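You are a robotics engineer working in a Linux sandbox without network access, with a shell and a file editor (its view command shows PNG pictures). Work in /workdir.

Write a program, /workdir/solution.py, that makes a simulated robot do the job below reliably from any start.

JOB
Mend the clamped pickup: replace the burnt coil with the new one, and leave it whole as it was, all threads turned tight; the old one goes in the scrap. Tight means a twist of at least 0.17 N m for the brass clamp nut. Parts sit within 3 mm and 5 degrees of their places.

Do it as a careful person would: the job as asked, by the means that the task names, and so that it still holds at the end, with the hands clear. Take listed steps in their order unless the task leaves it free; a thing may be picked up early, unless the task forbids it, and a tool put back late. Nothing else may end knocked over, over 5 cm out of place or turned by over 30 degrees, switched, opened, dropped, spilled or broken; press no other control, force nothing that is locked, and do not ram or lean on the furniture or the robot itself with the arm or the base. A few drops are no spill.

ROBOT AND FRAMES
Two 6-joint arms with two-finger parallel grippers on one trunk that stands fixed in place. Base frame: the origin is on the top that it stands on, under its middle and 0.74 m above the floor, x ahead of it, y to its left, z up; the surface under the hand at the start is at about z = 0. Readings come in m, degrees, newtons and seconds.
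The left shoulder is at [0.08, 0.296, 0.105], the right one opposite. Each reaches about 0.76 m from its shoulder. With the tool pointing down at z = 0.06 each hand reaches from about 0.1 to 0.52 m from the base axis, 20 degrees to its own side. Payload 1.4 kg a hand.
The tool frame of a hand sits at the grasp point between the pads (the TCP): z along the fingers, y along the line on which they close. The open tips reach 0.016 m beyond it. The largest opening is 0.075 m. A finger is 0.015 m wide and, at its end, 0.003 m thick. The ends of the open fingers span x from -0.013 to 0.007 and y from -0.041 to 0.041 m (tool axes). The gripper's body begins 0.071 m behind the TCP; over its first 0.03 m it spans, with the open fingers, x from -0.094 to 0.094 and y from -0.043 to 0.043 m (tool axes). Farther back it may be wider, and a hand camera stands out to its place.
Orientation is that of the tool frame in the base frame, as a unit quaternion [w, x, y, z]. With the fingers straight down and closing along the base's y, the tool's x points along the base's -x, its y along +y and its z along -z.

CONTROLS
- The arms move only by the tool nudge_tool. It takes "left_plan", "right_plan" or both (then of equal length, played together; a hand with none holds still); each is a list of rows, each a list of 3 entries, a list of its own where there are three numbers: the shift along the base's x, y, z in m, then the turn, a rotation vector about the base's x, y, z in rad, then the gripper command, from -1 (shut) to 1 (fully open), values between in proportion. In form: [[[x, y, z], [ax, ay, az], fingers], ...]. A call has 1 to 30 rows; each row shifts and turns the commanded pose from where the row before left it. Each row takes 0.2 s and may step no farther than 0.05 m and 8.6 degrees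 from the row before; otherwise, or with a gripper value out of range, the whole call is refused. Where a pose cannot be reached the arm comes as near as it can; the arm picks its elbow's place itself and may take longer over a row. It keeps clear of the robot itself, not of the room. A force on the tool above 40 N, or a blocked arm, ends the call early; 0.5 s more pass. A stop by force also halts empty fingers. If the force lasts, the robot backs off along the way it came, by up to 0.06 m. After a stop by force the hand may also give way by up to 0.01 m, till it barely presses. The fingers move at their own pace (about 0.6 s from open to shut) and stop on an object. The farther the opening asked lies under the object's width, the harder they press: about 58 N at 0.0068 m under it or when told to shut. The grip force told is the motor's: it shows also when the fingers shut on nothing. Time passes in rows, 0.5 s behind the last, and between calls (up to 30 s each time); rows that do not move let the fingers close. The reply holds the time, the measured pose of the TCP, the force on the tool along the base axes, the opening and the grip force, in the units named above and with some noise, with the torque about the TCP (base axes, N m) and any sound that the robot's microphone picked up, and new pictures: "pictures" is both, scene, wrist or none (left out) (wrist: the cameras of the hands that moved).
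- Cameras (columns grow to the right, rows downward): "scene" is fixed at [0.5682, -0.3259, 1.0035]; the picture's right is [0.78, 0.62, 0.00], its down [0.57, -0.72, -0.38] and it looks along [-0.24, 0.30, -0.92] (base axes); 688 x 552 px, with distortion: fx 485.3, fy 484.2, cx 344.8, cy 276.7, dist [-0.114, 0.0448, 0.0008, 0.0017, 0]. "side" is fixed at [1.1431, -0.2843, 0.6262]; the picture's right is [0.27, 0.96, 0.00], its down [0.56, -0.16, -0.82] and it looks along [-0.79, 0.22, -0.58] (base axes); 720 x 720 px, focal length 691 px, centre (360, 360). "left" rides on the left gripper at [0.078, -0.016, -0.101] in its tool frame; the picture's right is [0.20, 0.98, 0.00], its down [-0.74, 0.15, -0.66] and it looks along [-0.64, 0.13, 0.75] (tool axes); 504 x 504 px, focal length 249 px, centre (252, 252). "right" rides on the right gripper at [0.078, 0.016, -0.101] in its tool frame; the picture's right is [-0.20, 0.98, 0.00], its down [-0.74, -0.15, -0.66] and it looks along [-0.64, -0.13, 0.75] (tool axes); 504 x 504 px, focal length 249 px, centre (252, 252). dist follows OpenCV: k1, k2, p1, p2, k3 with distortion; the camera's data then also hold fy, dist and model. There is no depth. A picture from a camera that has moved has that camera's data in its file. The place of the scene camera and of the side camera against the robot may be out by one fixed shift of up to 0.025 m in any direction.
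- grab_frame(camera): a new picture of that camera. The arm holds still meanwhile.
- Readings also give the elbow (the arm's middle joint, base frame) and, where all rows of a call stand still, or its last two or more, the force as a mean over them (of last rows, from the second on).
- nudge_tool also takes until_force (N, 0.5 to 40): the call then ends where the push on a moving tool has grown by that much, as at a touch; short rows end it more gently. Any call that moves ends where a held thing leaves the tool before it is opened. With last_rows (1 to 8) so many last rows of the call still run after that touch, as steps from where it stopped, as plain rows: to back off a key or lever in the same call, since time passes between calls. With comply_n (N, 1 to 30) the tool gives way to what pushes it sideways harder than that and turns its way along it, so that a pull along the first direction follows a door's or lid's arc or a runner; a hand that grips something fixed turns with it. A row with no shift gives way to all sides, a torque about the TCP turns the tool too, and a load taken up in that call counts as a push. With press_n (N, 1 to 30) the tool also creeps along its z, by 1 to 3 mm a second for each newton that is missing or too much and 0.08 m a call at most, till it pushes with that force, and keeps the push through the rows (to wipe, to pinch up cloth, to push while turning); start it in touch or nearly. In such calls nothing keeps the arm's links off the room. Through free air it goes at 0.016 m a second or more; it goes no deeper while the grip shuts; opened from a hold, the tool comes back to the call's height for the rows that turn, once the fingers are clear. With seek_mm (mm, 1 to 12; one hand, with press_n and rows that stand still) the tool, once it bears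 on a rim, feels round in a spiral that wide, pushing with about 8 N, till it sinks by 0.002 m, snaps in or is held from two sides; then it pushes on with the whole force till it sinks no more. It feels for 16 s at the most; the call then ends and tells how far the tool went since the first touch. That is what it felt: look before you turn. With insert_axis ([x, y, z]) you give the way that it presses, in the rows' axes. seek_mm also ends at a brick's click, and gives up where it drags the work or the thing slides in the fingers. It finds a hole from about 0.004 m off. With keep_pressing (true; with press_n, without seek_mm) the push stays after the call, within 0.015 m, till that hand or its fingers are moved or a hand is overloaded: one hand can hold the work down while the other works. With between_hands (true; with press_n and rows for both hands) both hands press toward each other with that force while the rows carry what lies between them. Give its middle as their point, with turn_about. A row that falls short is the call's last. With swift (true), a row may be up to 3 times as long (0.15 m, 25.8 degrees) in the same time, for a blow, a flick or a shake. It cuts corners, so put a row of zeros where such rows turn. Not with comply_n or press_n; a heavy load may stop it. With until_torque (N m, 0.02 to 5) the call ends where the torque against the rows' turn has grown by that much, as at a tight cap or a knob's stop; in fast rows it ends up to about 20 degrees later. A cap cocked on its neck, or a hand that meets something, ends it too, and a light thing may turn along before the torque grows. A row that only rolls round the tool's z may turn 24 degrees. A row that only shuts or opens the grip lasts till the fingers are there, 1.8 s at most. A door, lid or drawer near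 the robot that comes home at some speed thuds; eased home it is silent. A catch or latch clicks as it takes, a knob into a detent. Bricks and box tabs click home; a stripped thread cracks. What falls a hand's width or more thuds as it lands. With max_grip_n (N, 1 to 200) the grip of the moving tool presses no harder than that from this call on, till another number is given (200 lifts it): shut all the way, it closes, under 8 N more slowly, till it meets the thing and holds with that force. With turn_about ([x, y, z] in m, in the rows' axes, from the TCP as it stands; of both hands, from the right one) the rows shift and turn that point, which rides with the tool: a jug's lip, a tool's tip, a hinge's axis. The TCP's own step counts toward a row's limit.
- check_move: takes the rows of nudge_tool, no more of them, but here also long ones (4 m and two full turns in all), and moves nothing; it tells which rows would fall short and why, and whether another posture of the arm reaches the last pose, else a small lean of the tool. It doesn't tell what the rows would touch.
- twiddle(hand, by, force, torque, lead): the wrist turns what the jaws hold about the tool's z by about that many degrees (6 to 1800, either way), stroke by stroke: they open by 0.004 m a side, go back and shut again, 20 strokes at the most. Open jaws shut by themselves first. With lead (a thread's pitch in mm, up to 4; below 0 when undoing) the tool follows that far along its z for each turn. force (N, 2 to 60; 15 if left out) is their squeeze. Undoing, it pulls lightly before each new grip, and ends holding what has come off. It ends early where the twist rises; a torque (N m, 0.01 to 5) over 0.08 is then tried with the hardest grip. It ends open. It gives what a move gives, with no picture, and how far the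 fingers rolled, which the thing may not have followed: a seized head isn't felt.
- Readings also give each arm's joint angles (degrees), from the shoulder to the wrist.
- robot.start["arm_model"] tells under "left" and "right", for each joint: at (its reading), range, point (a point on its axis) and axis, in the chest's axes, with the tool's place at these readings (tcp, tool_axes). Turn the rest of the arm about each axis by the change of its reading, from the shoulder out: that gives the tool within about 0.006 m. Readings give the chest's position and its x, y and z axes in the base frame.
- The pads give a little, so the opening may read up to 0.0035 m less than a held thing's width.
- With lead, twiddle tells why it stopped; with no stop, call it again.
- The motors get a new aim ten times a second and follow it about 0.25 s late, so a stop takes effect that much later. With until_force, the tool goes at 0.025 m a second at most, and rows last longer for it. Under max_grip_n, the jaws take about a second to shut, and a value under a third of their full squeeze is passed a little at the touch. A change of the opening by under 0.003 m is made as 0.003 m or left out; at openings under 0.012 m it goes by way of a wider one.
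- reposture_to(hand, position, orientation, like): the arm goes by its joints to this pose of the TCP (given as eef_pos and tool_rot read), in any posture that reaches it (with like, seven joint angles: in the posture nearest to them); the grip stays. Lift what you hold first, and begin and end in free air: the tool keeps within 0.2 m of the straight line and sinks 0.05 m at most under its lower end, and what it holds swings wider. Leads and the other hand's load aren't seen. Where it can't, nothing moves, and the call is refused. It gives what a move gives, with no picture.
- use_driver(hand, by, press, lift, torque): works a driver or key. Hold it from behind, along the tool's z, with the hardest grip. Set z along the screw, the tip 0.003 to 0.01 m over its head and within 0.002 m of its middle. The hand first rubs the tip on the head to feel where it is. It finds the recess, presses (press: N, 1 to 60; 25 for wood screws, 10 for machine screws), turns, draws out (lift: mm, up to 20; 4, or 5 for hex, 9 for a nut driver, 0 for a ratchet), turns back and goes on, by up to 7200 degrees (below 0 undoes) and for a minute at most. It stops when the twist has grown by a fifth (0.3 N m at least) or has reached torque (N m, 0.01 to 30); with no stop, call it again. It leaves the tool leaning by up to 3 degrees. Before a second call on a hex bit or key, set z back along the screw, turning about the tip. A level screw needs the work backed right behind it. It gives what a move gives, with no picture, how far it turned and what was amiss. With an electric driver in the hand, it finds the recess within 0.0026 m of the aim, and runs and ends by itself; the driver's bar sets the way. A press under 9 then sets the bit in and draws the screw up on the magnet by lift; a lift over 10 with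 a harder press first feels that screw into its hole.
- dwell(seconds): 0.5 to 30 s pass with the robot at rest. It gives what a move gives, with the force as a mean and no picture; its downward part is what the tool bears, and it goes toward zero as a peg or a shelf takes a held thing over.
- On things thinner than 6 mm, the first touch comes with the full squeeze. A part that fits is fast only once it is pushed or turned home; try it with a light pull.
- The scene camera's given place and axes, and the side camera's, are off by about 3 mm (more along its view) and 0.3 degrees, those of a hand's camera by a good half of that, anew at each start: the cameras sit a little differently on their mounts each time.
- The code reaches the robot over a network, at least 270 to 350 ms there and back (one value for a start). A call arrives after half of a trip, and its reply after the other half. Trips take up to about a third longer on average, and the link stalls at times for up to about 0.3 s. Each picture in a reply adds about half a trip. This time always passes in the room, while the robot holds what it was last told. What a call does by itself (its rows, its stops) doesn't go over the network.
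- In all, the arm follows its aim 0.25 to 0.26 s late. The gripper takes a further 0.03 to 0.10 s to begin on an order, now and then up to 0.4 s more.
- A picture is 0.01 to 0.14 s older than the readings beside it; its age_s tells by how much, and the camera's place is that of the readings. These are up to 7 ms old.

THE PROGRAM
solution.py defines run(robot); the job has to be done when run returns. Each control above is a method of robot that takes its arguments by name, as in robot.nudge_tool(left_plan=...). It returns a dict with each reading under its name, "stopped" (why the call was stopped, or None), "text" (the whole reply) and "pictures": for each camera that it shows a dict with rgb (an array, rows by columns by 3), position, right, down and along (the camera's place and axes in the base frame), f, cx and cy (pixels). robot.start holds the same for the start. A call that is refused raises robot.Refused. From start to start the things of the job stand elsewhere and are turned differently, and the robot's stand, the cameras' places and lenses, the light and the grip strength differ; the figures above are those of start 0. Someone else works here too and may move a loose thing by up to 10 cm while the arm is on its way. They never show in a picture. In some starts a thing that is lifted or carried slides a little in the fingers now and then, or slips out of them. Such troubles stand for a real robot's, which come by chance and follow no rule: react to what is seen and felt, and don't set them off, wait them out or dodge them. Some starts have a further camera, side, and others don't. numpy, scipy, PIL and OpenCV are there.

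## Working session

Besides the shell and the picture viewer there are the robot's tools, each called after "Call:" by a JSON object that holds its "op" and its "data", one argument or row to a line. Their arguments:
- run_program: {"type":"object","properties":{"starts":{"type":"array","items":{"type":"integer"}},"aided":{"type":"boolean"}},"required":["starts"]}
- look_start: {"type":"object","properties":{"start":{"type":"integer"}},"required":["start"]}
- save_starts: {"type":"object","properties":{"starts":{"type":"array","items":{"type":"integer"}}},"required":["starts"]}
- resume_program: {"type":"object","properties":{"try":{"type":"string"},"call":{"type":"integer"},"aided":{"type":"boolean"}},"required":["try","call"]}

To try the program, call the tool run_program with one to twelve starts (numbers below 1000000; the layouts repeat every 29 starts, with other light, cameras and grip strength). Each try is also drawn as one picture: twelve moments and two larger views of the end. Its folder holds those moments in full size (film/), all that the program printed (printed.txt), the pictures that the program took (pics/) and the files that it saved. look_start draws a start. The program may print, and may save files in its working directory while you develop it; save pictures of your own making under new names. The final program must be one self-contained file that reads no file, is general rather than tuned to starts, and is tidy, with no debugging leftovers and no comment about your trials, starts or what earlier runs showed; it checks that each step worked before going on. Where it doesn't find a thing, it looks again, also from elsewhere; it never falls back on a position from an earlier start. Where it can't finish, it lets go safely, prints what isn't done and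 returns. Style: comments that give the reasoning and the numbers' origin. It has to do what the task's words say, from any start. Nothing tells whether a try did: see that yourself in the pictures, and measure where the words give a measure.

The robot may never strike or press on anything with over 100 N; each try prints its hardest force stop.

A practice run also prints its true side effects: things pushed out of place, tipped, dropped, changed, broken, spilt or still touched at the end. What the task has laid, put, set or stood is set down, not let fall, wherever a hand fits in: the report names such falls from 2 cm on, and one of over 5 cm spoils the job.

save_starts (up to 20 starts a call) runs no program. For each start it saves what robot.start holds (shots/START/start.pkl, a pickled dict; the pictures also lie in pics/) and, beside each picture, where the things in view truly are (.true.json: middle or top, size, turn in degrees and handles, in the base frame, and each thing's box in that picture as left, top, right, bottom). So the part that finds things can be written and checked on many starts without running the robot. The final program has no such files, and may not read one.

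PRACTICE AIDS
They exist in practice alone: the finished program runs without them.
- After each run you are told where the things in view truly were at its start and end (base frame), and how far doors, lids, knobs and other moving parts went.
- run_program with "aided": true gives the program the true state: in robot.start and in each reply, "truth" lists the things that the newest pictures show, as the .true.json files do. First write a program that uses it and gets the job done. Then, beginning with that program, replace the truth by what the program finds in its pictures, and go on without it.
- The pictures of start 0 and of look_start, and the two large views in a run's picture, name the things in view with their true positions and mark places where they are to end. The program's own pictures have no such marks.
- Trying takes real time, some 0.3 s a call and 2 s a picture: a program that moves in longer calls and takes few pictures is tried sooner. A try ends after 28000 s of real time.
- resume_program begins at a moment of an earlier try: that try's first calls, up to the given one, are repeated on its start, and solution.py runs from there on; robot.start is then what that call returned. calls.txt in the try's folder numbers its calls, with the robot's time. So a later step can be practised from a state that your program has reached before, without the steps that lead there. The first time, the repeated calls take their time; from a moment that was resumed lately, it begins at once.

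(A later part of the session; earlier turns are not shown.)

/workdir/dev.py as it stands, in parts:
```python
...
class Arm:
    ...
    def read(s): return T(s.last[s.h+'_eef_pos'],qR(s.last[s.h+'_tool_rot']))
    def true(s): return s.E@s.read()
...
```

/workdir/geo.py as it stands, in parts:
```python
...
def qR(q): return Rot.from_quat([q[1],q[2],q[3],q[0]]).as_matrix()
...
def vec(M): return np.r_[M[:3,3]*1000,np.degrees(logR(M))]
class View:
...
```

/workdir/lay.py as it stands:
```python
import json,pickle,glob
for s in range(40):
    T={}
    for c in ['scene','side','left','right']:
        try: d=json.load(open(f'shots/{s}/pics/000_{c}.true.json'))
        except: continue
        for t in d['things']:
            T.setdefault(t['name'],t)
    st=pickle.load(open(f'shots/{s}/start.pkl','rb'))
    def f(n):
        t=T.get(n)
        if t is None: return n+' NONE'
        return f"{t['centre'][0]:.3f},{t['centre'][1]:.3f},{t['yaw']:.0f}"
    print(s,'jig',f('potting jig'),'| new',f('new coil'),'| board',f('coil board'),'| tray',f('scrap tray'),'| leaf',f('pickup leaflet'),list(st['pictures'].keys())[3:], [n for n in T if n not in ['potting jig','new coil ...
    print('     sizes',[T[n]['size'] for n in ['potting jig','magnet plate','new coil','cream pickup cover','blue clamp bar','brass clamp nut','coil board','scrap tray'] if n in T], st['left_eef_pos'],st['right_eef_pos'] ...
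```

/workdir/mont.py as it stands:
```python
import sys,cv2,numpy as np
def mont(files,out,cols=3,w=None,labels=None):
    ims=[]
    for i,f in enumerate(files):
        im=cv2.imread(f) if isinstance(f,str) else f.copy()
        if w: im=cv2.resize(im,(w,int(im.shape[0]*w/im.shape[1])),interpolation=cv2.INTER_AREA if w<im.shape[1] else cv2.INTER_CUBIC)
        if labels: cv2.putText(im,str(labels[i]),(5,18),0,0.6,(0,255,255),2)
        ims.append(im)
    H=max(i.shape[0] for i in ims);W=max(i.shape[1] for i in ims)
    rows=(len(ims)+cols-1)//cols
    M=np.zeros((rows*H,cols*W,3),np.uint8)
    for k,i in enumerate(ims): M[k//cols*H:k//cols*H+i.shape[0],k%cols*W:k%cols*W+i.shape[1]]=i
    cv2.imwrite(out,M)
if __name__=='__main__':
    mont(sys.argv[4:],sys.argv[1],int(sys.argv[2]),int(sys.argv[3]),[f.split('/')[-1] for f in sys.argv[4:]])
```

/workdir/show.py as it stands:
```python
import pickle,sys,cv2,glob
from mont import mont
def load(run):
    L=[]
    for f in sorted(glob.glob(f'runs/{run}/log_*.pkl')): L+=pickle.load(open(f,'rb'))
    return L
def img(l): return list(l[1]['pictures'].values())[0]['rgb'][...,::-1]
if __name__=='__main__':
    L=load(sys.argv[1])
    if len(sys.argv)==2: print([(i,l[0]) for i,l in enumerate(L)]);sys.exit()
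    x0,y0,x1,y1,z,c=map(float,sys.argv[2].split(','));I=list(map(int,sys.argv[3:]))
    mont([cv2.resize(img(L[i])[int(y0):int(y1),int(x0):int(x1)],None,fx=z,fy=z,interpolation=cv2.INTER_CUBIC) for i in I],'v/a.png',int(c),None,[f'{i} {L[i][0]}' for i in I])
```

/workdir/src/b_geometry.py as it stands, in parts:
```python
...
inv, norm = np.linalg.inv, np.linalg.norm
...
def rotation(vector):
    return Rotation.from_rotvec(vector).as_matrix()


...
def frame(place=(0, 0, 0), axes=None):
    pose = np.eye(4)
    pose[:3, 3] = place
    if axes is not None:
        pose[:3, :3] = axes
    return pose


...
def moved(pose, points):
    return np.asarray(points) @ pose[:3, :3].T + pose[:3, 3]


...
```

```bash
cd /workdir && cat > lay2.py <<'E'
import json,pickle,numpy as np,cv2
from mont import mont
def truth(s):
    T={}
    for c in ['scene','side','left','right']:
        try: d=json.load(open(f'shots/{s}/pics/000_{c}.true.json'))
        except: continue
        for t in d['things']: T.setdefault(t['name'],t)
    return T
if __name__=='__main__':
  ims=[]
  for s in range(29):
    T=truth(s);st=pickle.load(open(f'shots/{s}/start.pkl','rb'))
    im=np.full((230,300,3),255,np.uint8);k=220
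    f=lambda p:(int(150-p[1]*k),int(205-p[0]*k))
    for n,c in [('coil board',(80,40,120)),('scrap tray',(0,0,255)),('pickup leaflet',(128,128,128)),('potting jig',(255,0,0)),('new coil',(0,160,255))]:
        t=T.get(n)
        if not t: continue
        a=np.radians(t['yaw']);R=np.array([[np.cos(a),-np.sin(a)],[np.sin(a),np.cos(a)]])
        P=np.array([[1,1],[1,-1],[-1,-1],[-1,1]])*np.array(t['size'][:2])/2@R.T+t['centre'][:2]
        cv2.polylines(im,[np.array([f(p) for p in P])],True,c,2)
    for n,t in T.items():
        if 'corners' in t: cv2.polylines(im,[np.array([f(p) for p in t['corners']])],True,(0,160,0),1)
    for h,y in (('left',.3),('right',-.3)):
        cv2.circle(im,f((.06,y)),8,(0,0,0),1);cv2.drawMarker(im,f(st[h+'_eef_pos']),(0,0,0),0,8)
    cv2.circle(im,f((0,0)),10,(0,0,0),-1);cv2.rectangle(im,(0,0),(299,229),(0,0,0))
    cv2.putText(im,str(s),(5,18),0,.6,(0,0,0),2);ims.append(im)
  mont(ims,'v/a.png',5)
E
python3 lay2.py; python3 lay.py | grep -v sizes | cut -c1-150 | head -29
```

```text
0 jig 0.134,-0.131,-43 | new 0.553,-0.064,44 | board 0.454,-0.003,9 | tray 0.713,0.106,-20 | leaf 0.381,0.344,-3 ['side'] []
1 jig 0.194,0.048,-51 | new 0.391,-0.051,60 | board 0.530,-0.005,0 | tray 0.788,0.058,19 | leaf 0.367,0.343,-1 ['side'] []
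2 jig 0.302,0.216,-119 | new 0.243,0.061,139 | board 0.294,-0.022,-89 | tray 0.369,-0.284,-115 | leaf 0.609,0.078,-85 ['side'] ['blue cloth']
3 jig 0.266,0.361,-109 | new 0.223,0.071,-89 | board 0.305,-0.043,-88 | tray 0.344,-0.291,-108 | leaf 0.646,0.078,-86 ['side'] ['blue cloth']
4 jig 0.285,0.254,-128 | new 0.286,0.097,-127 | board 0.298,-0.135,-81 | tray 0.355,-0.381,-88 | leaf 0.604,0.051,-83 ['side'] ['blue cloth', 'control
5 jig 0.188,0.111,-27 | new 0.276,-0.197,-12 | board 0.301,-0.120,-94 | tray 0.399,-0.370,-76 | leaf 0.604,0.070,-94 ['side'] ['blue cloth', 'grey t-s
6 jig 0.232,0.341,-63 | new 0.220,0.071,65 | board 0.301,-0.057,-84 | tray 0.344,-0.300,-84 | leaf 0.609,0.188,-95 ['side'] ['blue cloth']
7 jig 0.199,-0.118,41 | new 0.333,-0.003,120 | board 0.540,-0.001,8 | tray scrap tray NONE | leaf 0.404,0.333,-7 ['side'] []
8 jig 0.184,-0.130,-6 | new 0.555,-0.076,-56 | board 0.468,0.003,-13 | tray 0.735,0.104,24 | leaf 0.356,0.361,-2 ['side'] []
9 jig 0.192,0.206,-78 | new 0.167,-0.127,126 | board 0.239,-0.050,-86 | tray 0.390,-0.318,-70 | leaf 0.570,0.030,-79 ['side'] ['blue cloth']
10 jig 0.204,0.176,-124 | new 0.257,-0.134,178 | board 0.302,-0.100,-102 | tray 0.405,-0.354,-90 | leaf 0.611,0.092,-83 ['side'] ['blue cloth', 'grey 
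11 jig 0.205,-0.137,36 | new 0.593,-0.012,38 | board 0.542,-0.004,-4 | tray scrap tray NONE | leaf 0.388,0.359,3 ['side'] []
12 jig 0.313,0.270,-112 | new 0.290,0.109,15 | board 0.295,-0.030,-90 | tray 0.417,-0.264,-89 | leaf 0.620,0.077,-97 ['side'] ['blue cloth']
13 jig 0.237,0.123,-130 | new 0.245,-0.166,142 | board 0.297,-0.150,-90 | tray 0.411,-0.396,-100 | leaf 0.630,0.064,-88 ['side'] ['blue cloth', 'grey 
14 jig 0.286,0.309,-85 | new 0.252,0.058,12 | board 0.247,0.042,-105 | tray 0.302,-0.204,-92 | leaf 0.568,0.199,-78 ['side'] ['blue cloth']
15 jig 0.304,-0.177,48 | new 0.454,0.004,71 | board 0.530,-0.005,0 | tray 0.782,0.051,4 | leaf 0.441,0.325,-11 ['side'] []
16 jig 0.219,0.247,-38 | new 0.229,0.036,35 | board 0.243,0.000,-90 | tray 0.273,-0.234,-83 | leaf 0.563,0.205,-84 ['side'] ['blue cloth']
17 jig 0.266,-0.180,-23 | new 0.403,-0.053,124 | board 0.528,0.004,1 | tray 0.780,0.054,0 | leaf 0.398,0.340,-6 ['side'] []
18 jig 0.252,0.267,-117 | new 0.232,0.020,-146 | board 0.298,-0.125,-92 | tray 0.433,-0.372,-76 | leaf 0.626,0.034,-91 ['side'] ['blue cloth', 'grey t
19 jig 0.218,0.157,-72 | new 0.217,0.029,-160 | board 0.292,-0.133,-91 | tray 0.337,-0.378,-111 | leaf 0.620,0.051,-78 ['side'] ['blue cloth', 'grey t
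20 jig 0.175,0.210,-84 | new 0.277,0.145,4 | board 0.302,-0.042,-93 | tray 0.376,-0.296,-90 | leaf 0.626,0.151,-97 ['side'] ['blue cloth']
21 jig 0.191,0.217,-99 | new 0.241,0.033,-35 | board 0.297,-0.045,-82 | tray 0.388,-0.295,-81 | leaf 0.663,0.171,-91 ['side'] ['blue cloth']
22 jig 0.240,0.192,-98 | new 0.273,-0.172,-157 | board 0.287,-0.081,-92 | tray 0.327,-0.393,-88 | leaf 0.614,0.011,-76 ['side'] ['blue cloth', 'grey t
23 jig 0.175,0.207,-84 | new 0.122,0.008,136 | board 0.193,-0.032,-87 | tray 0.275,-0.295,-89 | leaf 0.526,0.096,-80 ['side'] ['blue cloth']
24 jig 0.176,0.144,-7 | new 0.233,-0.167,-96 | board 0.297,-0.076,-84 | tray 0.370,-0.342,-106 | leaf 0.623,0.065,-81 ['side'] ['blue cloth', 'grey t-
25 jig 0.238,0.297,-124 | new 0.271,-0.211,102 | board 0.305,-0.110,-96 | tray 0.354,-0.369,-55 | leaf 0.607,0.009,-94 ['side'] ['blue cloth', 'grey t
26 jig 0.265,0.247,-92 | new 0.220,0.059,38 | board 0.303,-0.021,-79 | tray 0.415,-0.265,-89 | leaf 0.616,0.124,-83 ['side'] ['blue cloth']
27 jig 0.259,0.257,-107 | new 0.296,0.050,19 | board 0.295,-0.057,-95 | tray 0.387,-0.296,-82 | leaf 0.632,0.122,-86 ['side'] ['blue cloth']
28 jig 0.118,-0.150,3 | new 0.327,-0.361,-5 | board 0.344,-0.283,-55 | tray 0.629,-0.359,-50 | leaf 0.454,0.077,-55 ['side'] ['blue cloth']
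```

View /workdir/v/a.png

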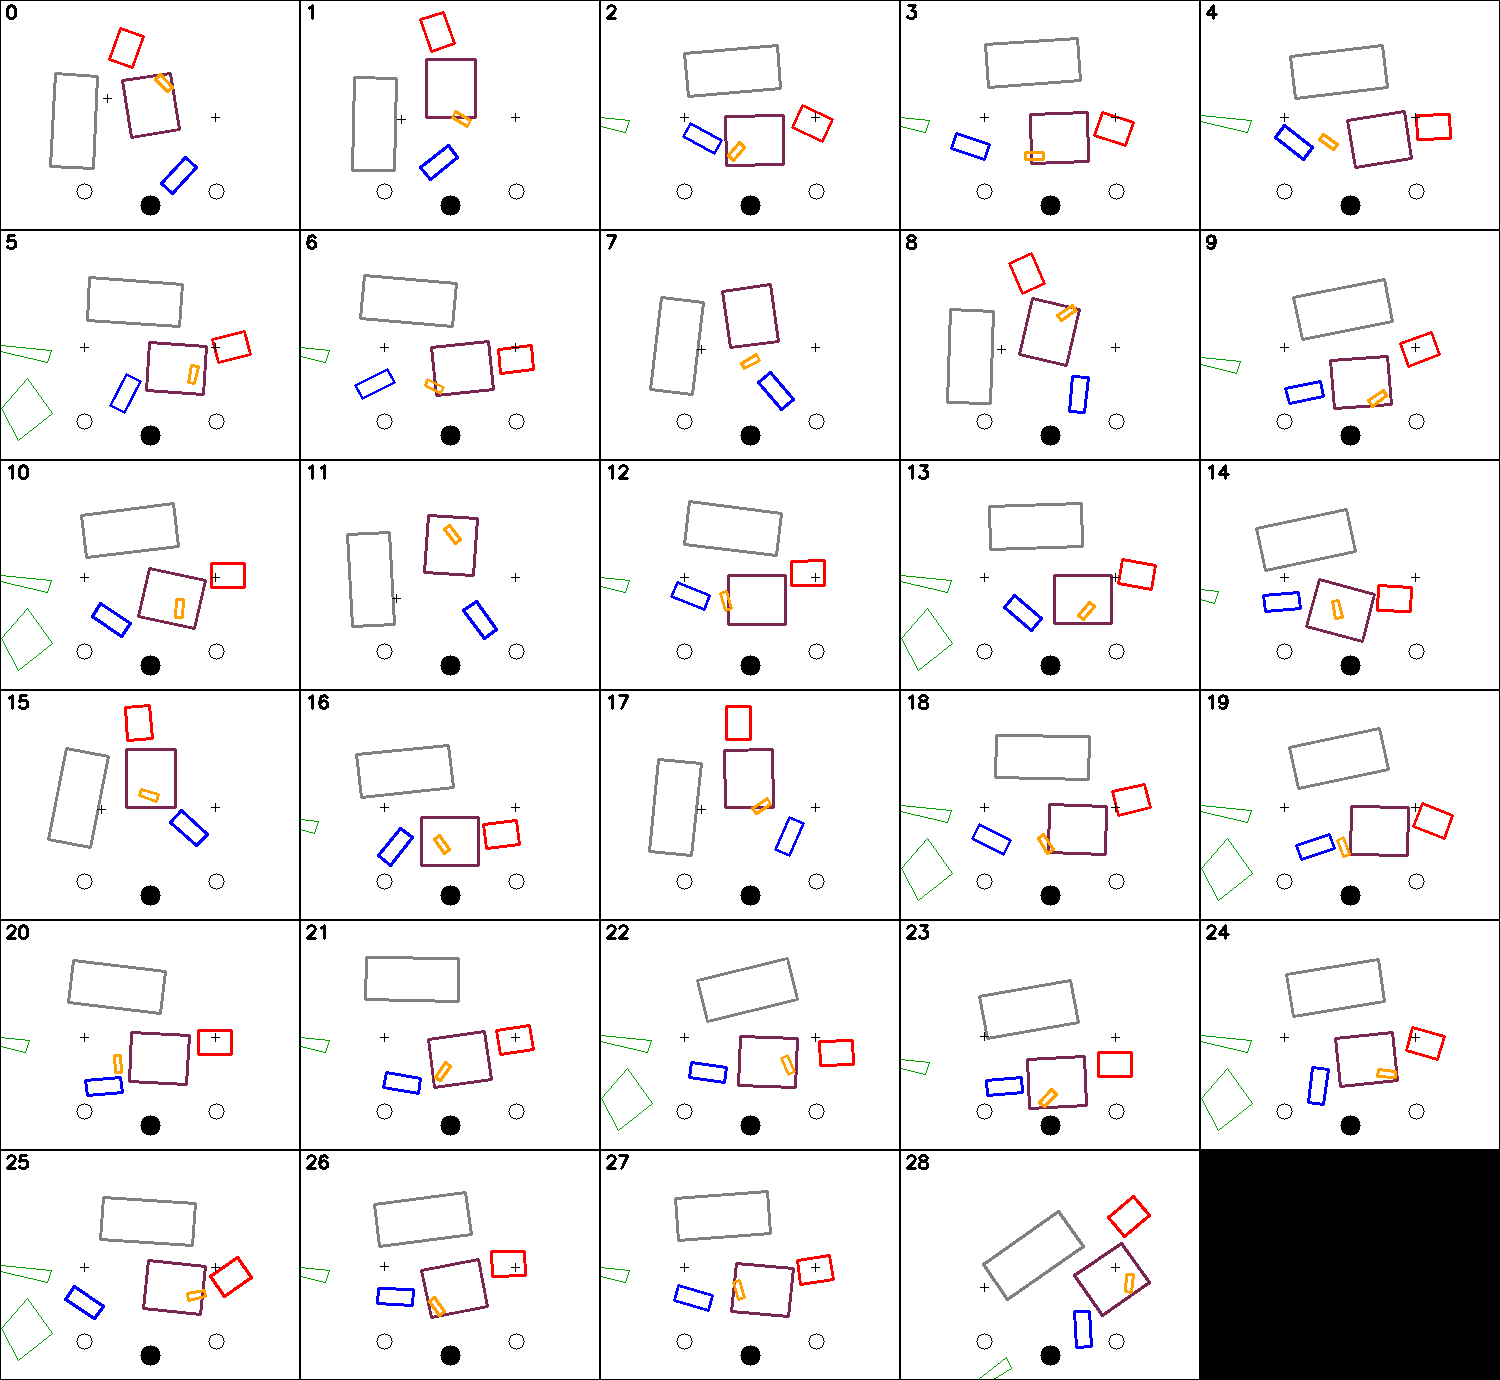

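```bash
cd /workdir && cat fing.py; python3 fing.py
```

```text
import numpy as np,cv2,pickle
from mont import mont
ims=[]
for h in ['left','right']:
    A=np.array([pickle.load(open(f'shots/{s}/start.pkl','rb'))['pictures'][h]['rgb'] for s in range(40)])
    m=np.median(A,0).astype(np.uint8)[...,::-1];ims.append(m)
L=pickle.load(open('runs/003_start2/log.pkl','rb'))
ims+=[L[i]['pictures']['left']['rgb'][...,::-1] for i in (7,9)]
out=[]
for im in ims:
    im=(255*(im/255.)**.6).astype(np.uint8)[180:420];im=cv2.resize(im,None,fx=2,fy=2,interpolation=cv2.INTER_CUBIC)
    for x in range(0,504,50): cv2.line(im,(2*x,0),(2*x,8),(0,0,255));cv2.putText(im,str(x),(2*x,20),0,.4,(0,0,255))
    for y in range(200,420,50): cv2.line(im,(0,2*(y-180)),(8,2*(y-180)),(0,0,255));cv2.putText(im,str(y),(10,2*(y-180)),0,.4,(0,0,255))
    out.append(im)
mont(out,'v/a.png',2)
```

View /workdir/v/a.png

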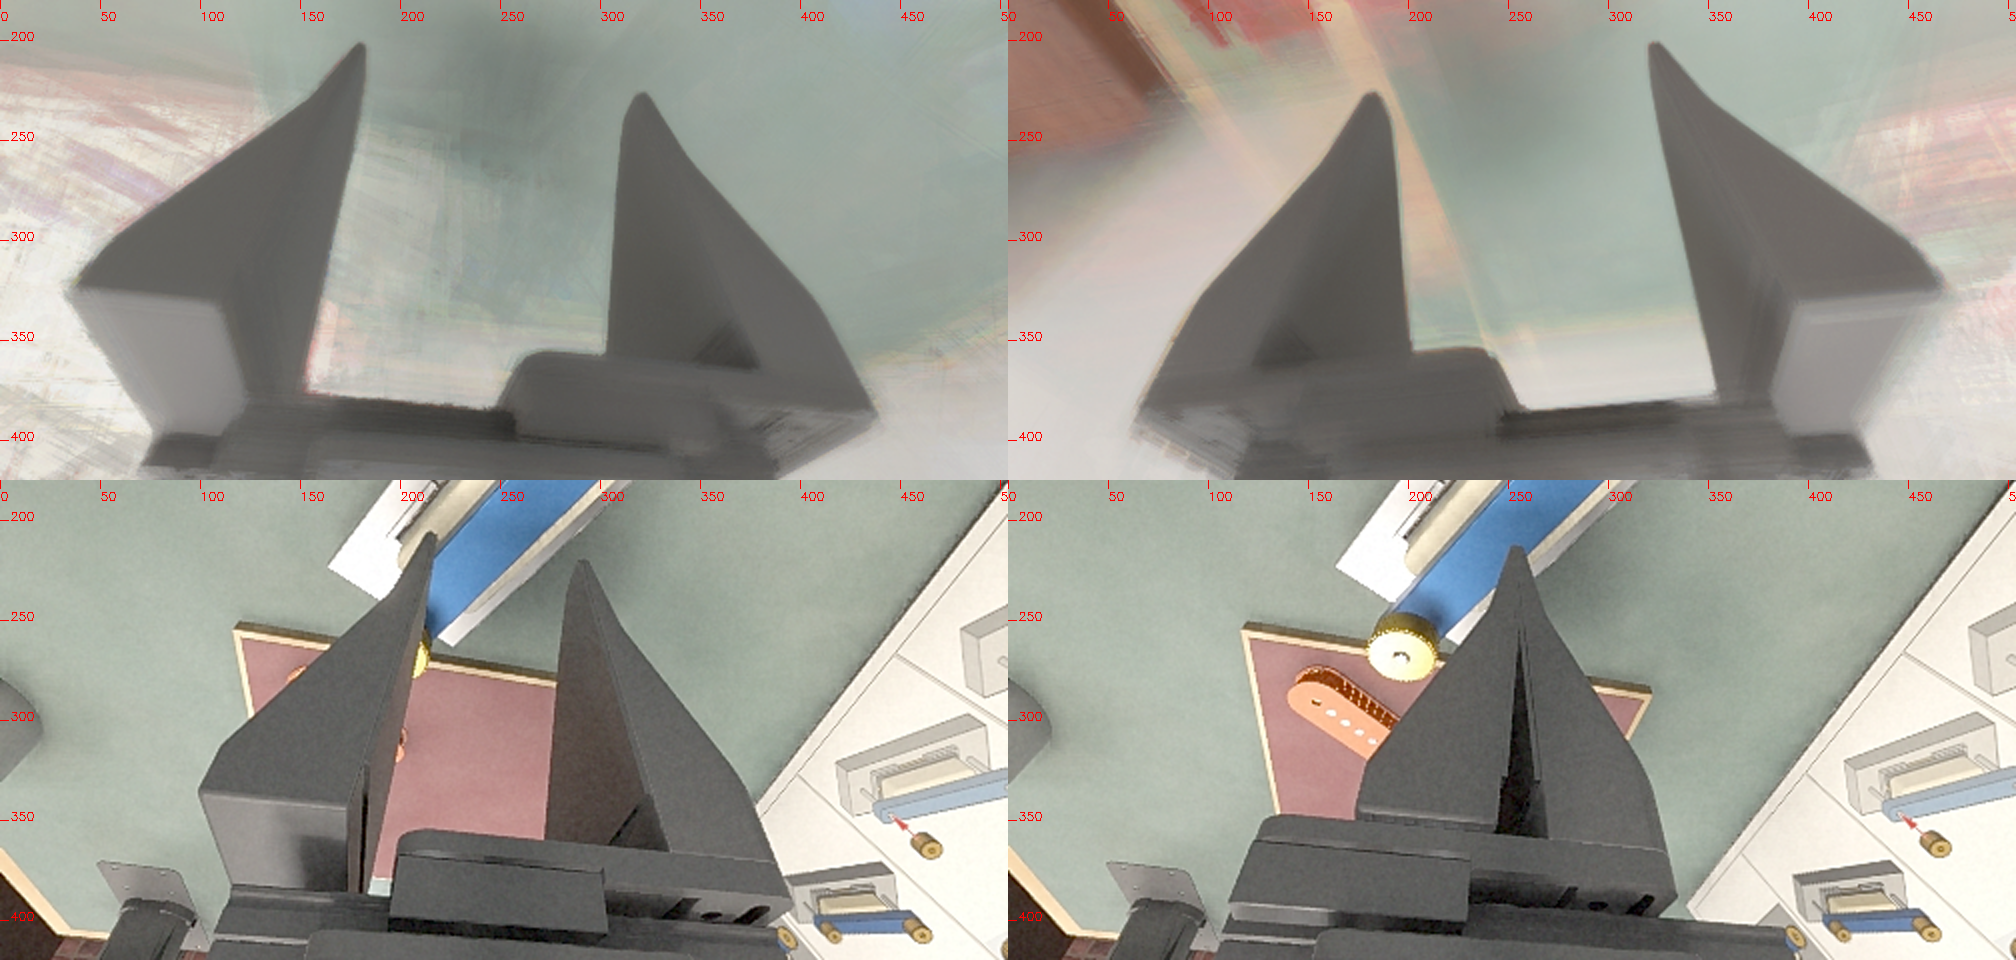

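```bash
cd /workdir && cat > fing2.py <<'E'
import numpy as np,cv2,pickle
from scipy.spatial.transform import Rotation
from scipy.optimize import least_squares
exec(open('src/b_geometry.py').read())
import geo
np.set_printoptions(precision=1,suppress=True,linewidth=170)
MO={'left':frame([0.0778,-0.0162,-0.1015],rotation(np.radians([-34.33,-27.99,74.74]))),'right':frame([0.0776,0.0162,-0.1023],rotation(np.radians([-29.47,-36.29,96.79])))}
def px(M,P):
    Q=moved(inv(M),P);return Q[...,:2]/Q[...,2:]*249.3+251.5
obs={'tip':[(-1,.075,181,201),(-1,.038,215,206),(1,.075,321,226),(1,.038,292,220)],
'o1':[(-1,.075,155,230),(-1,.038,194,238),(1,.075,343,259),(1,.038,311,252)],
'o2':[(-1,.075,58,299),(-1,.038,110,313),(1,.075,408,331),(1,.038,369,327)],
'o3':[(-1,.075,35,326),(-1,.038,100,337),(-1,0,178,345)],
'i1':[(1,.075,311,243),(1,.038,282,240)],'i2':[(1,.075,304,357),(1,.038,272,361)],'ia':[(-1,.075,152,376),(-1,.038,186,378)]}
for k,o in obs.items():
    f=lambda p:np.concatenate([px(MO['left'],[p[0],s*(p[1]+w/2),p[2]])-[u,v] for s,w,u,v in o])
    r=least_squares(f,[0,0,0]);print(k,r.x*1000,r.fun)
for s in (0,1,2):
    st=pickle.load(open(f'shots/{s}/start.pkl','rb'))
    for h in MO:
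        T=frame(st[h+'_eef_pos'],geo.qR(st[h+'_tool_rot']));print(h,geo.vec(inv(T)@geo.View(st['pictures'][h]).pose),{k:v for k,v in st['pictures'][h].items() if k in('f','cx','cy','dist','age_s')})
E
python3 fing2.py
```

```text
tip [ 4.9  2.4 16.2] [-0.8 -0.5  0.   0.7  0.6 -0.5 -1.3  0. ]
o1 [ 3.7  8.7 -9.8] [-1.5 -0.7  0.7 -2.1  0.6  0.6 -2.4  2. ]
o2 [ -6.4  32.9 -44.3] [-0.4 -2.2  1.5 -9.8 -1.1  7.3 -1.   6.6]
o3 [  7.9  24.1 -64.8] [-2.8  2.6  5.4 -0.9 -2.6 -1.8]
i1 [-10.8   2.1  18.3] [-0.1  0.9  0.1 -0.9]
i2 [-54.1   4.  -34.9] [-0.4  3.6  0.4 -3.5]
ia [-72.7   3.8 -42.6] [ 0.  -0.4 -0.   0.4]
left [  77.5  -16.7 -101.4  -34.3  -28.    74.7] {'f': 249.3, 'cx': 252.0, 'cy': 252.0, 'age_s': 0.088}
right [  77.6   15.9 -102.3  -29.5  -36.2   96.7] {'f': 249.3, 'cx': 252.0, 'cy': 252.0, 'age_s': 0.092}
left [  77.5  -15.9 -101.3  -34.3  -28.1   74.6] {'f': 249.3, 'cx': 252.0, 'cy': 252.0, 'age_s': 0.05}
right [  77.4   16.  -102.5  -29.4  -36.3   96.7] {'f': 249.3, 'cx': 252.0, 'cy': 252.0, 'age_s': 0.044}
left [  78.1  -16.2 -101.5  -34.2  -28.    74.9] {'f': 249.3, 'cx': 252.0, 'cy': 252.0, 'age_s': 0.034}
right [  77.7   16.2 -102.1  -29.4  -36.3   96.9] {'f': 249.3, 'cx': 252.0, 'cy': 252.0, 'age_s': 0.044}
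```

```bash
cd /workdir && cat > ortho.py <<'E'
import numpy as np,cv2,pickle,sys,geo
from lay2 import truth
from mont import mont
ims=[]
cam=sys.argv[1]
for s in map(int,sys.argv[2:]):
    st=pickle.load(open(f'shots/{s}/start.pkl','rb'))
    if cam not in st['pictures']: continue
    v=geo.View(st['pictures'][cam]);x=np.arange(.9,-.1,-.0025);y=np.arange(.6,-.6,-.0025)
    P=np.stack(np.broadcast_arrays(x[:,None],y[None],0.01),-1);uv=v.px(geo.ap(geo.inv(v.pose),P)).astype(np.float32)
    im=cv2.remap(v.rgb[...,::-1],uv[...,0],uv[...,1],cv2.INTER_LINEAR)
    for n,t in truth(s).items():
        if n in('new coil','scrap tray','potting jig'): cv2.drawMarker(im,(int((.6-t['centre'][1])/.0025),int((.9-t['centre'][0])/.0025)),(255,255,0),0,6)
    cv2.putText(im,str(s),(5,18),0,.6,(0,255,255),2);ims.append(im)
mont(ims,'v/a.png',4)
E
python3 ortho.py scene 0 1 2 3 5 7 11 14 15 23 28 36
```

```text
(no output)
```

View /workdir/v/a.png

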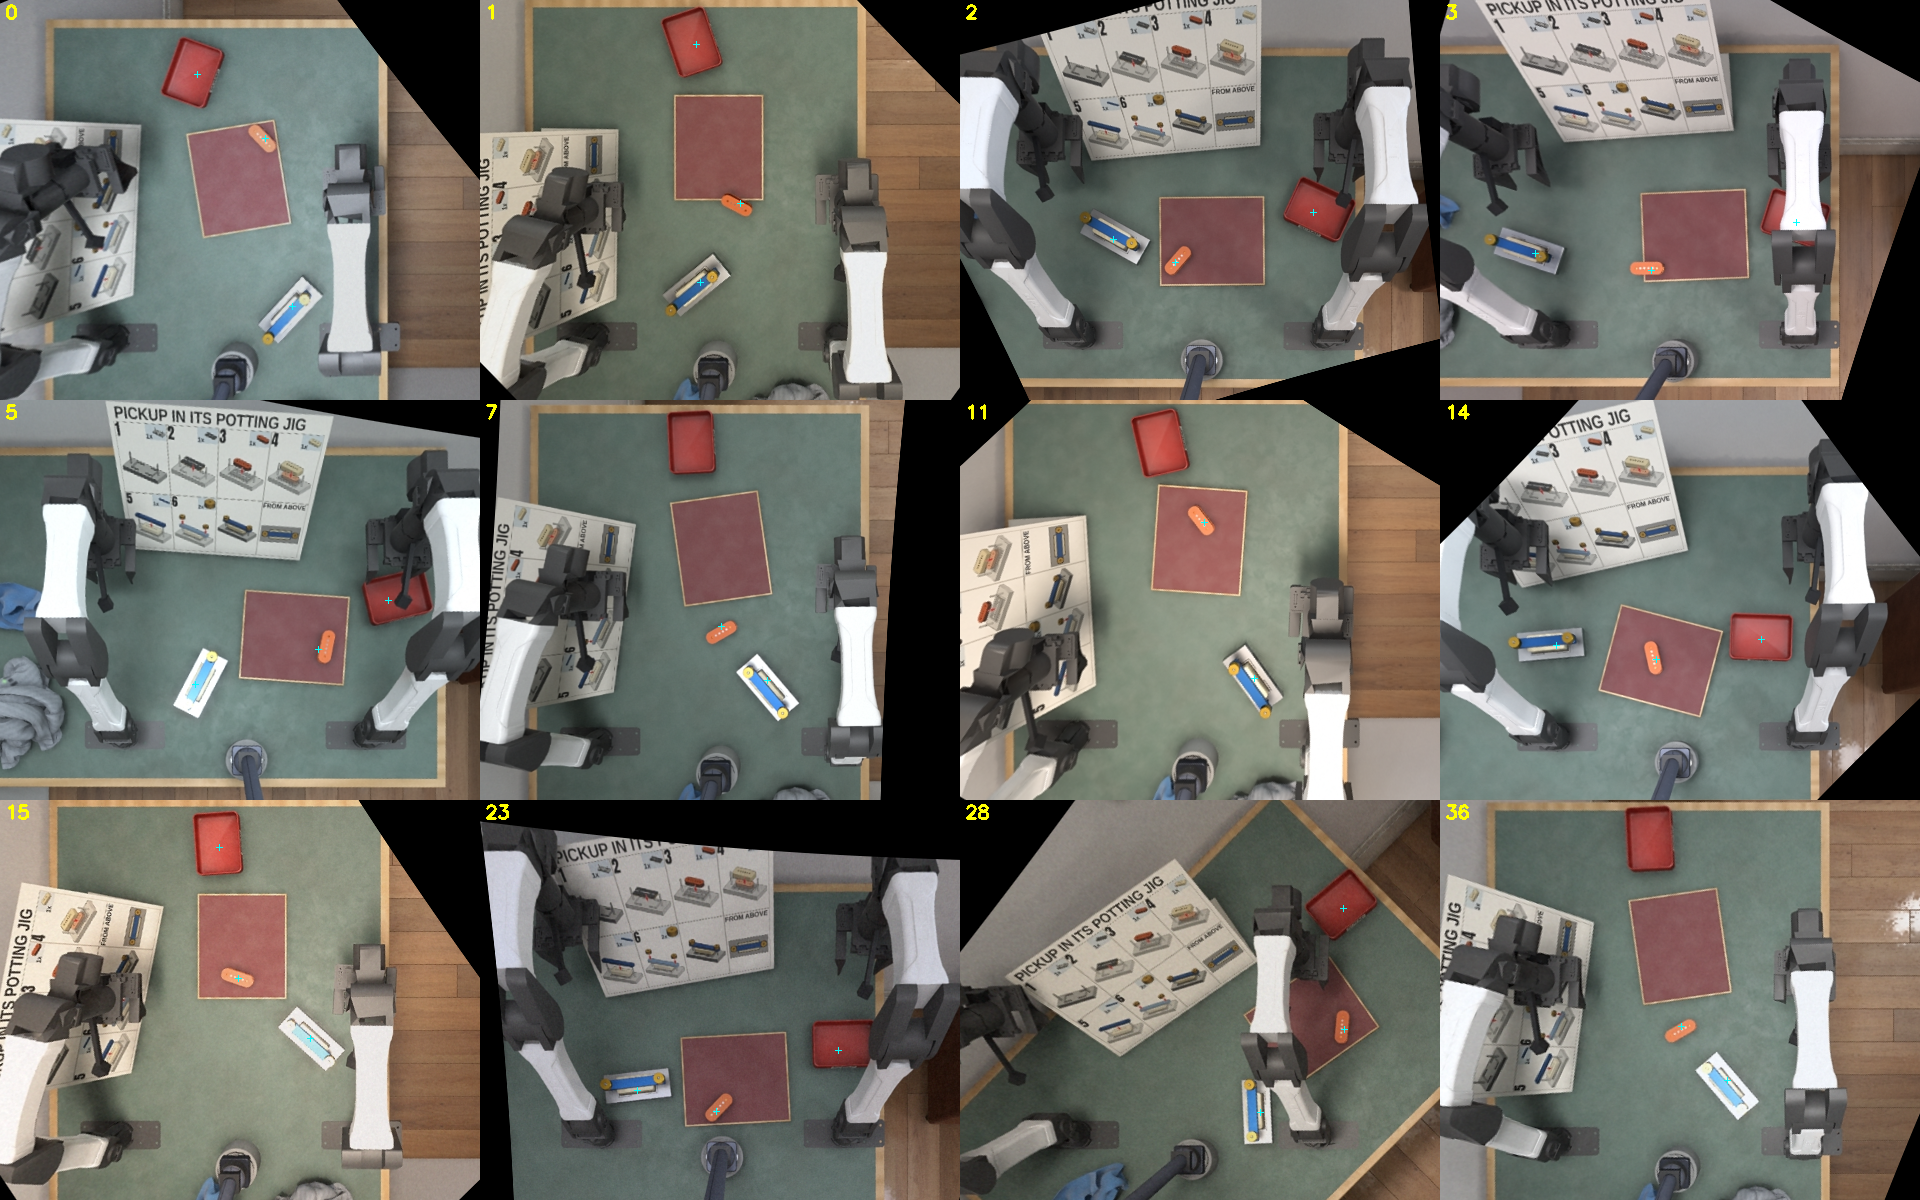

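```bash
cd /workdir && cat > col.py <<'E'
import numpy as np,cv2,pickle,sys,geo,json
import matplotlib
E
python3 -c "import matplotlib" 2>&1 | tail -1
cat > col.py <<'E'
import numpy as np,cv2,pickle,sys,geo,json
from lay2 import truth
np.set_printoptions(precision=2,suppress=True,linewidth=170)
R={}
for s in range(40):
    st=pickle.load(open(f'shots/{s}/start.pkl','rb'))
    for cam,p in st['pictures'].items():
        im=cv2.GaussianBlur(p['rgb'],(0,0),1).astype(np.float32)+4
        L=np.log(im);ch=np.stack([L[...,0]-L[...,1],L[...,2]-L[...,1],im.max(2)],-1)
        g=(ch[...,0]<-.1)&(ch[...,1]<.05)&(ch[...,1]>-.3)&(ch[...,2]>40)
        if g.sum()<2000: print(s,cam,'no mat');continue
        mat=np.median(ch[g],0);k='hand' if cam in('left','right') else 'fixed'
        R.setdefault((k,'mat'),[]).append(mat)
        for t in json.load(open(f'shots/{s}/pics/000_{cam}.true.json'))['things']:
            if t['name'] in('new coil','scrap tray','coil board','blue clamp bar','brass clamp nut','cream pickup cover','potting jig') :
                b=np.array(t['box']).clip(0,None);c=ch[b[1]:b[3],b[0]:b[2]].reshape(-1,3)
                if len(c)<30: continue
                c=c-[mat[0],mat[1],0];n=t['name']
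                m={'new coil':(c[:,0]>.5)&(c[:,1]<-.05),'scrap tray':c[:,0]>.7,'coil board':(c[:,0]>.35)&(c[:,1]>0),'blue clamp bar':c[:,1]>.12,'brass clamp nut':c[:,1]<-.25}.get(n)
                if m is None or m.mean()<.15: continue
                R.setdefault((k,n),[]).append(np.median(c[m],0)/[1,1,mat[2]])
for k,v in sorted(R.items()):
    v=np.array(v);print(k,len(v),*[np.percentile(v[:,i],[0,10,50,90,100]) for i in range(3)])
E
python3 col.py
```

```text
ModuleNotFoundError: No module named 'matplotlib'Traceback (most recent call last):
  File "/workdir/col.py", line 16, in <module>
    b=np.array(t['box']).clip(0,None);c=ch[b[1]:b[3],b[0]:b[2]].reshape(-1,3)
               ~^^^^^^^
KeyError: 'box'
```

```bash
cd /workdir && python3 show.py 009_start2; python3 show.py 009_start2 0,0,504,400,0.95,4 0 5 8 12 16 20 24 28 32 36 44 52
```

```text
[(0, ''), (1, 'nut held'), (2, 'nut down'), (3, 'nut lies'), (4, 'nonuts'), (5, 'nonuts'), (6, 'nonuts'), (7, 'nonuts'), (8, 'bar over'), (9, 'bar at'), (10, 'bar gripped'), (11, 'bar up'), (12, 'bar up'), (13, 'bar up'), (14, 'bar high'), (15, 'bar held'), (16, 'bar down'), (17, 'bar lies'), (18, 'nobar'), (19, 'nobar'), (20, 'nobar'), (21, 'nobar'), (22, 'cover over'), (23, 'cover at'), (24, 'cover gripped'), (25, 'cover up'), (26, 'cover up'), (27, 'cover up'), (28, 'cover high'), (29, 'cover held'), (30, 'cover down'), (31, 'cover lies'), (32, 'nocover'), (33, 'nocover'), (34, 'nocover'), (35, 'nocover'), (36, 'burnt over'), (37, 'burnt at'), (38, 'burnt gripped'), (39, 'burnt up'), (40, 'burnt up'), (41, 'burnt up'), (42, 'burnt high'), (43, 'burnt held'), (44, 'burnt down'), (45, 'burnt lies'), (46, 'nocoil'), (47, 'nocoil'), (48, 'nocoil'), (49, 'nocoil'), (50, 'new'), (51, 'new'), (52, 'new'), (53, 'new')]
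```

View /workdir/v/a.png

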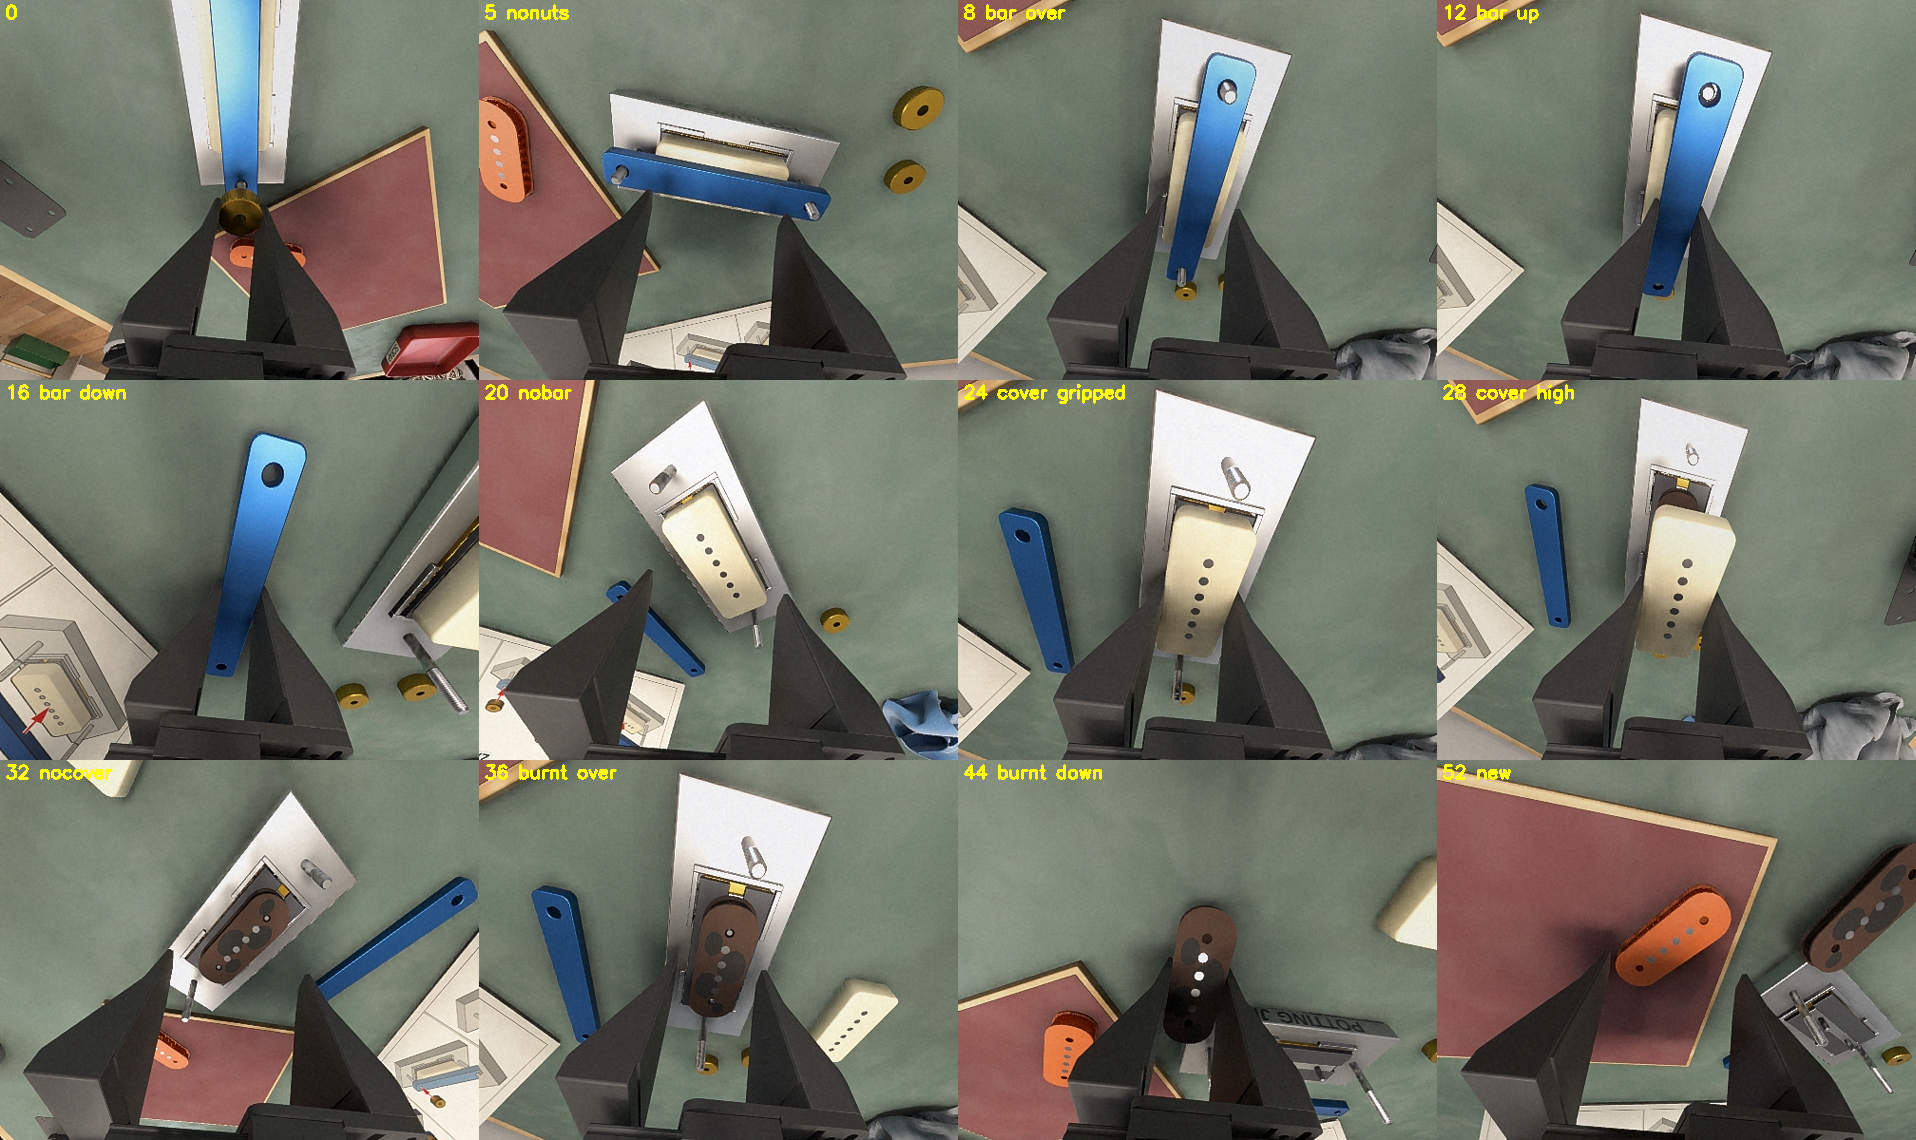

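```bash
cd /workdir && sed -i "s/if t\['name'\] in('new coil'/if 'box' in t and t['name'] in('new coil'/" col.py && python3 col.py; python3 - <<'E'
import json
for s in (7,11):
    d=json.load(open(f'/workdir/shots/{s}/pics/000_scene.true.json'));print([(t['name'],t.get('centre',t.get('top'))) for t in d['things']])
E
```

```text
2 side no mat
3 side no mat
8 right no mat
9 right no mat
15 scene no mat
15 right no mat
15 left no mat
15 side no mat
16 side no mat
19 right no mat
21 scene no mat
24 right no mat
28 left no mat
28 side no mat
29 right no mat
30 scene no mat
30 right no mat
30 left no mat
33 left no mat
33 side no mat
35 scene no mat
36 left no mat
37 left no mat
('fixed', 'blue clamp bar') 69 [-0.61 -0.53 -0.42 -0.3   0.12] [0.14 0.3  0.51 0.56 0.61] [0.8  0.92 1.34 1.95 2.68]
('fixed', 'brass clamp nut') 125 [0.11 0.24 0.32 0.36 0.39] [-0.98 -0.83 -0.64 -0.47 -0.29] [0.82 0.97 1.26 2.03 2.33]
('fixed', 'coil board') 69 [0.51 0.53 0.55 0.56 0.58] [0.06 0.08 0.08 0.09 0.09] [1.01 1.1  1.17 1.39 1.52]
('fixed', 'mat') 70 [-0.17 -0.15 -0.11 -0.11 -0.1 ] [-0.17 -0.14 -0.09 -0.05  0.  ] [ 68.  101.9 120.  140.1 175. ]
('fixed', 'new coil') 65 [0.52 0.56 0.66 0.75 0.9 ] [-0.5  -0.41 -0.31 -0.23 -0.18] [0.77 1.6  1.94 2.15 2.49]
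('fixed', 'scrap tray') 63 [0.79 0.87 0.98 1.1  1.15] [-0.03 -0.02  0.01  0.02  0.03] [0.96 1.1  1.26 1.46 1.63]
('hand', 'blue clamp bar') 7 [-0.48 -0.35 -0.22  0.05  0.11] [0.14 0.18 0.23 0.42 0.52] [0.99 1.03 1.88 2.04 2.06]
('hand', 'brass clamp nut') 1 [0.29 0.29 0.29 0.29 0.29] [-0.7 -0.7 -0.7 -0.7 -0.7] [1.98 1.98 1.98 1.98 1.98]
('hand', 'coil board') 38 [0.48 0.49 0.52 0.54 0.56] [0.06 0.07 0.08 0.09 0.1 ] [0.98 1.07 1.26 1.53 1.69]
('hand', 'mat') 67 [-0.19 -0.14 -0.11 -0.11 -0.1 ] [-0.16 -0.14 -0.1  -0.05  0.  ] [ 88.  123.  139.  167.8 207. ]
('hand', 'new coil') 7 [0.58 0.58 0.83 0.87 0.89] [-0.52 -0.52 -0.37 -0.28 -0.26] [0.75 0.76 0.78 1.61 1.65]
('hand', 'scrap tray') 35 [0.79 0.82 0.9  1.03 1.1 ] [-0.06 -0.03  0.01  0.02  0.03] [0.38 0.91 1.26 1.49 1.68]
[('potting jig', [0.199, -0.118, 0.033]), ('magnet plate', [0.199, -0.118, 0.028]), ('new coil', [0.333, -0.003, 0.007]), ('cream pickup cover', [0.199, -0.118, 0.034]), ('blue clamp bar', [0.199, -0.118, 0.048]), ('brass clamp nut', [0.152, -0.158, 0.059]), ('brass clamp nut', [0.246, -0.078, 0.059]), ('scrap', [0.8, 0.07, 0.004]), ('pickup leaflet', [0.404, 0.333, 0.133]), ('coil board', [0.54, -0.001, 0.005])]
[('potting jig', [0.205, -0.137, 0.033]), ('magnet plate', [0.205, -0.137, 0.028]), ('new coil', [0.593, -0.012, 0.016]), ('cream pickup cover', [0.205, -0.137, 0.034]), ('blue clamp bar', [0.205, -0.137, 0.048]), ('brass clamp nut', [0.154, -0.174, 0.059]), ('brass clamp nut', [0.255, -0.101, 0.059]), ('scrap', [0.78, 0.087, 0.004]), ('pickup leaflet', [0.388, 0.359, 0.133]), ('coil board', [0.542, -0.004, 0.005])]
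```

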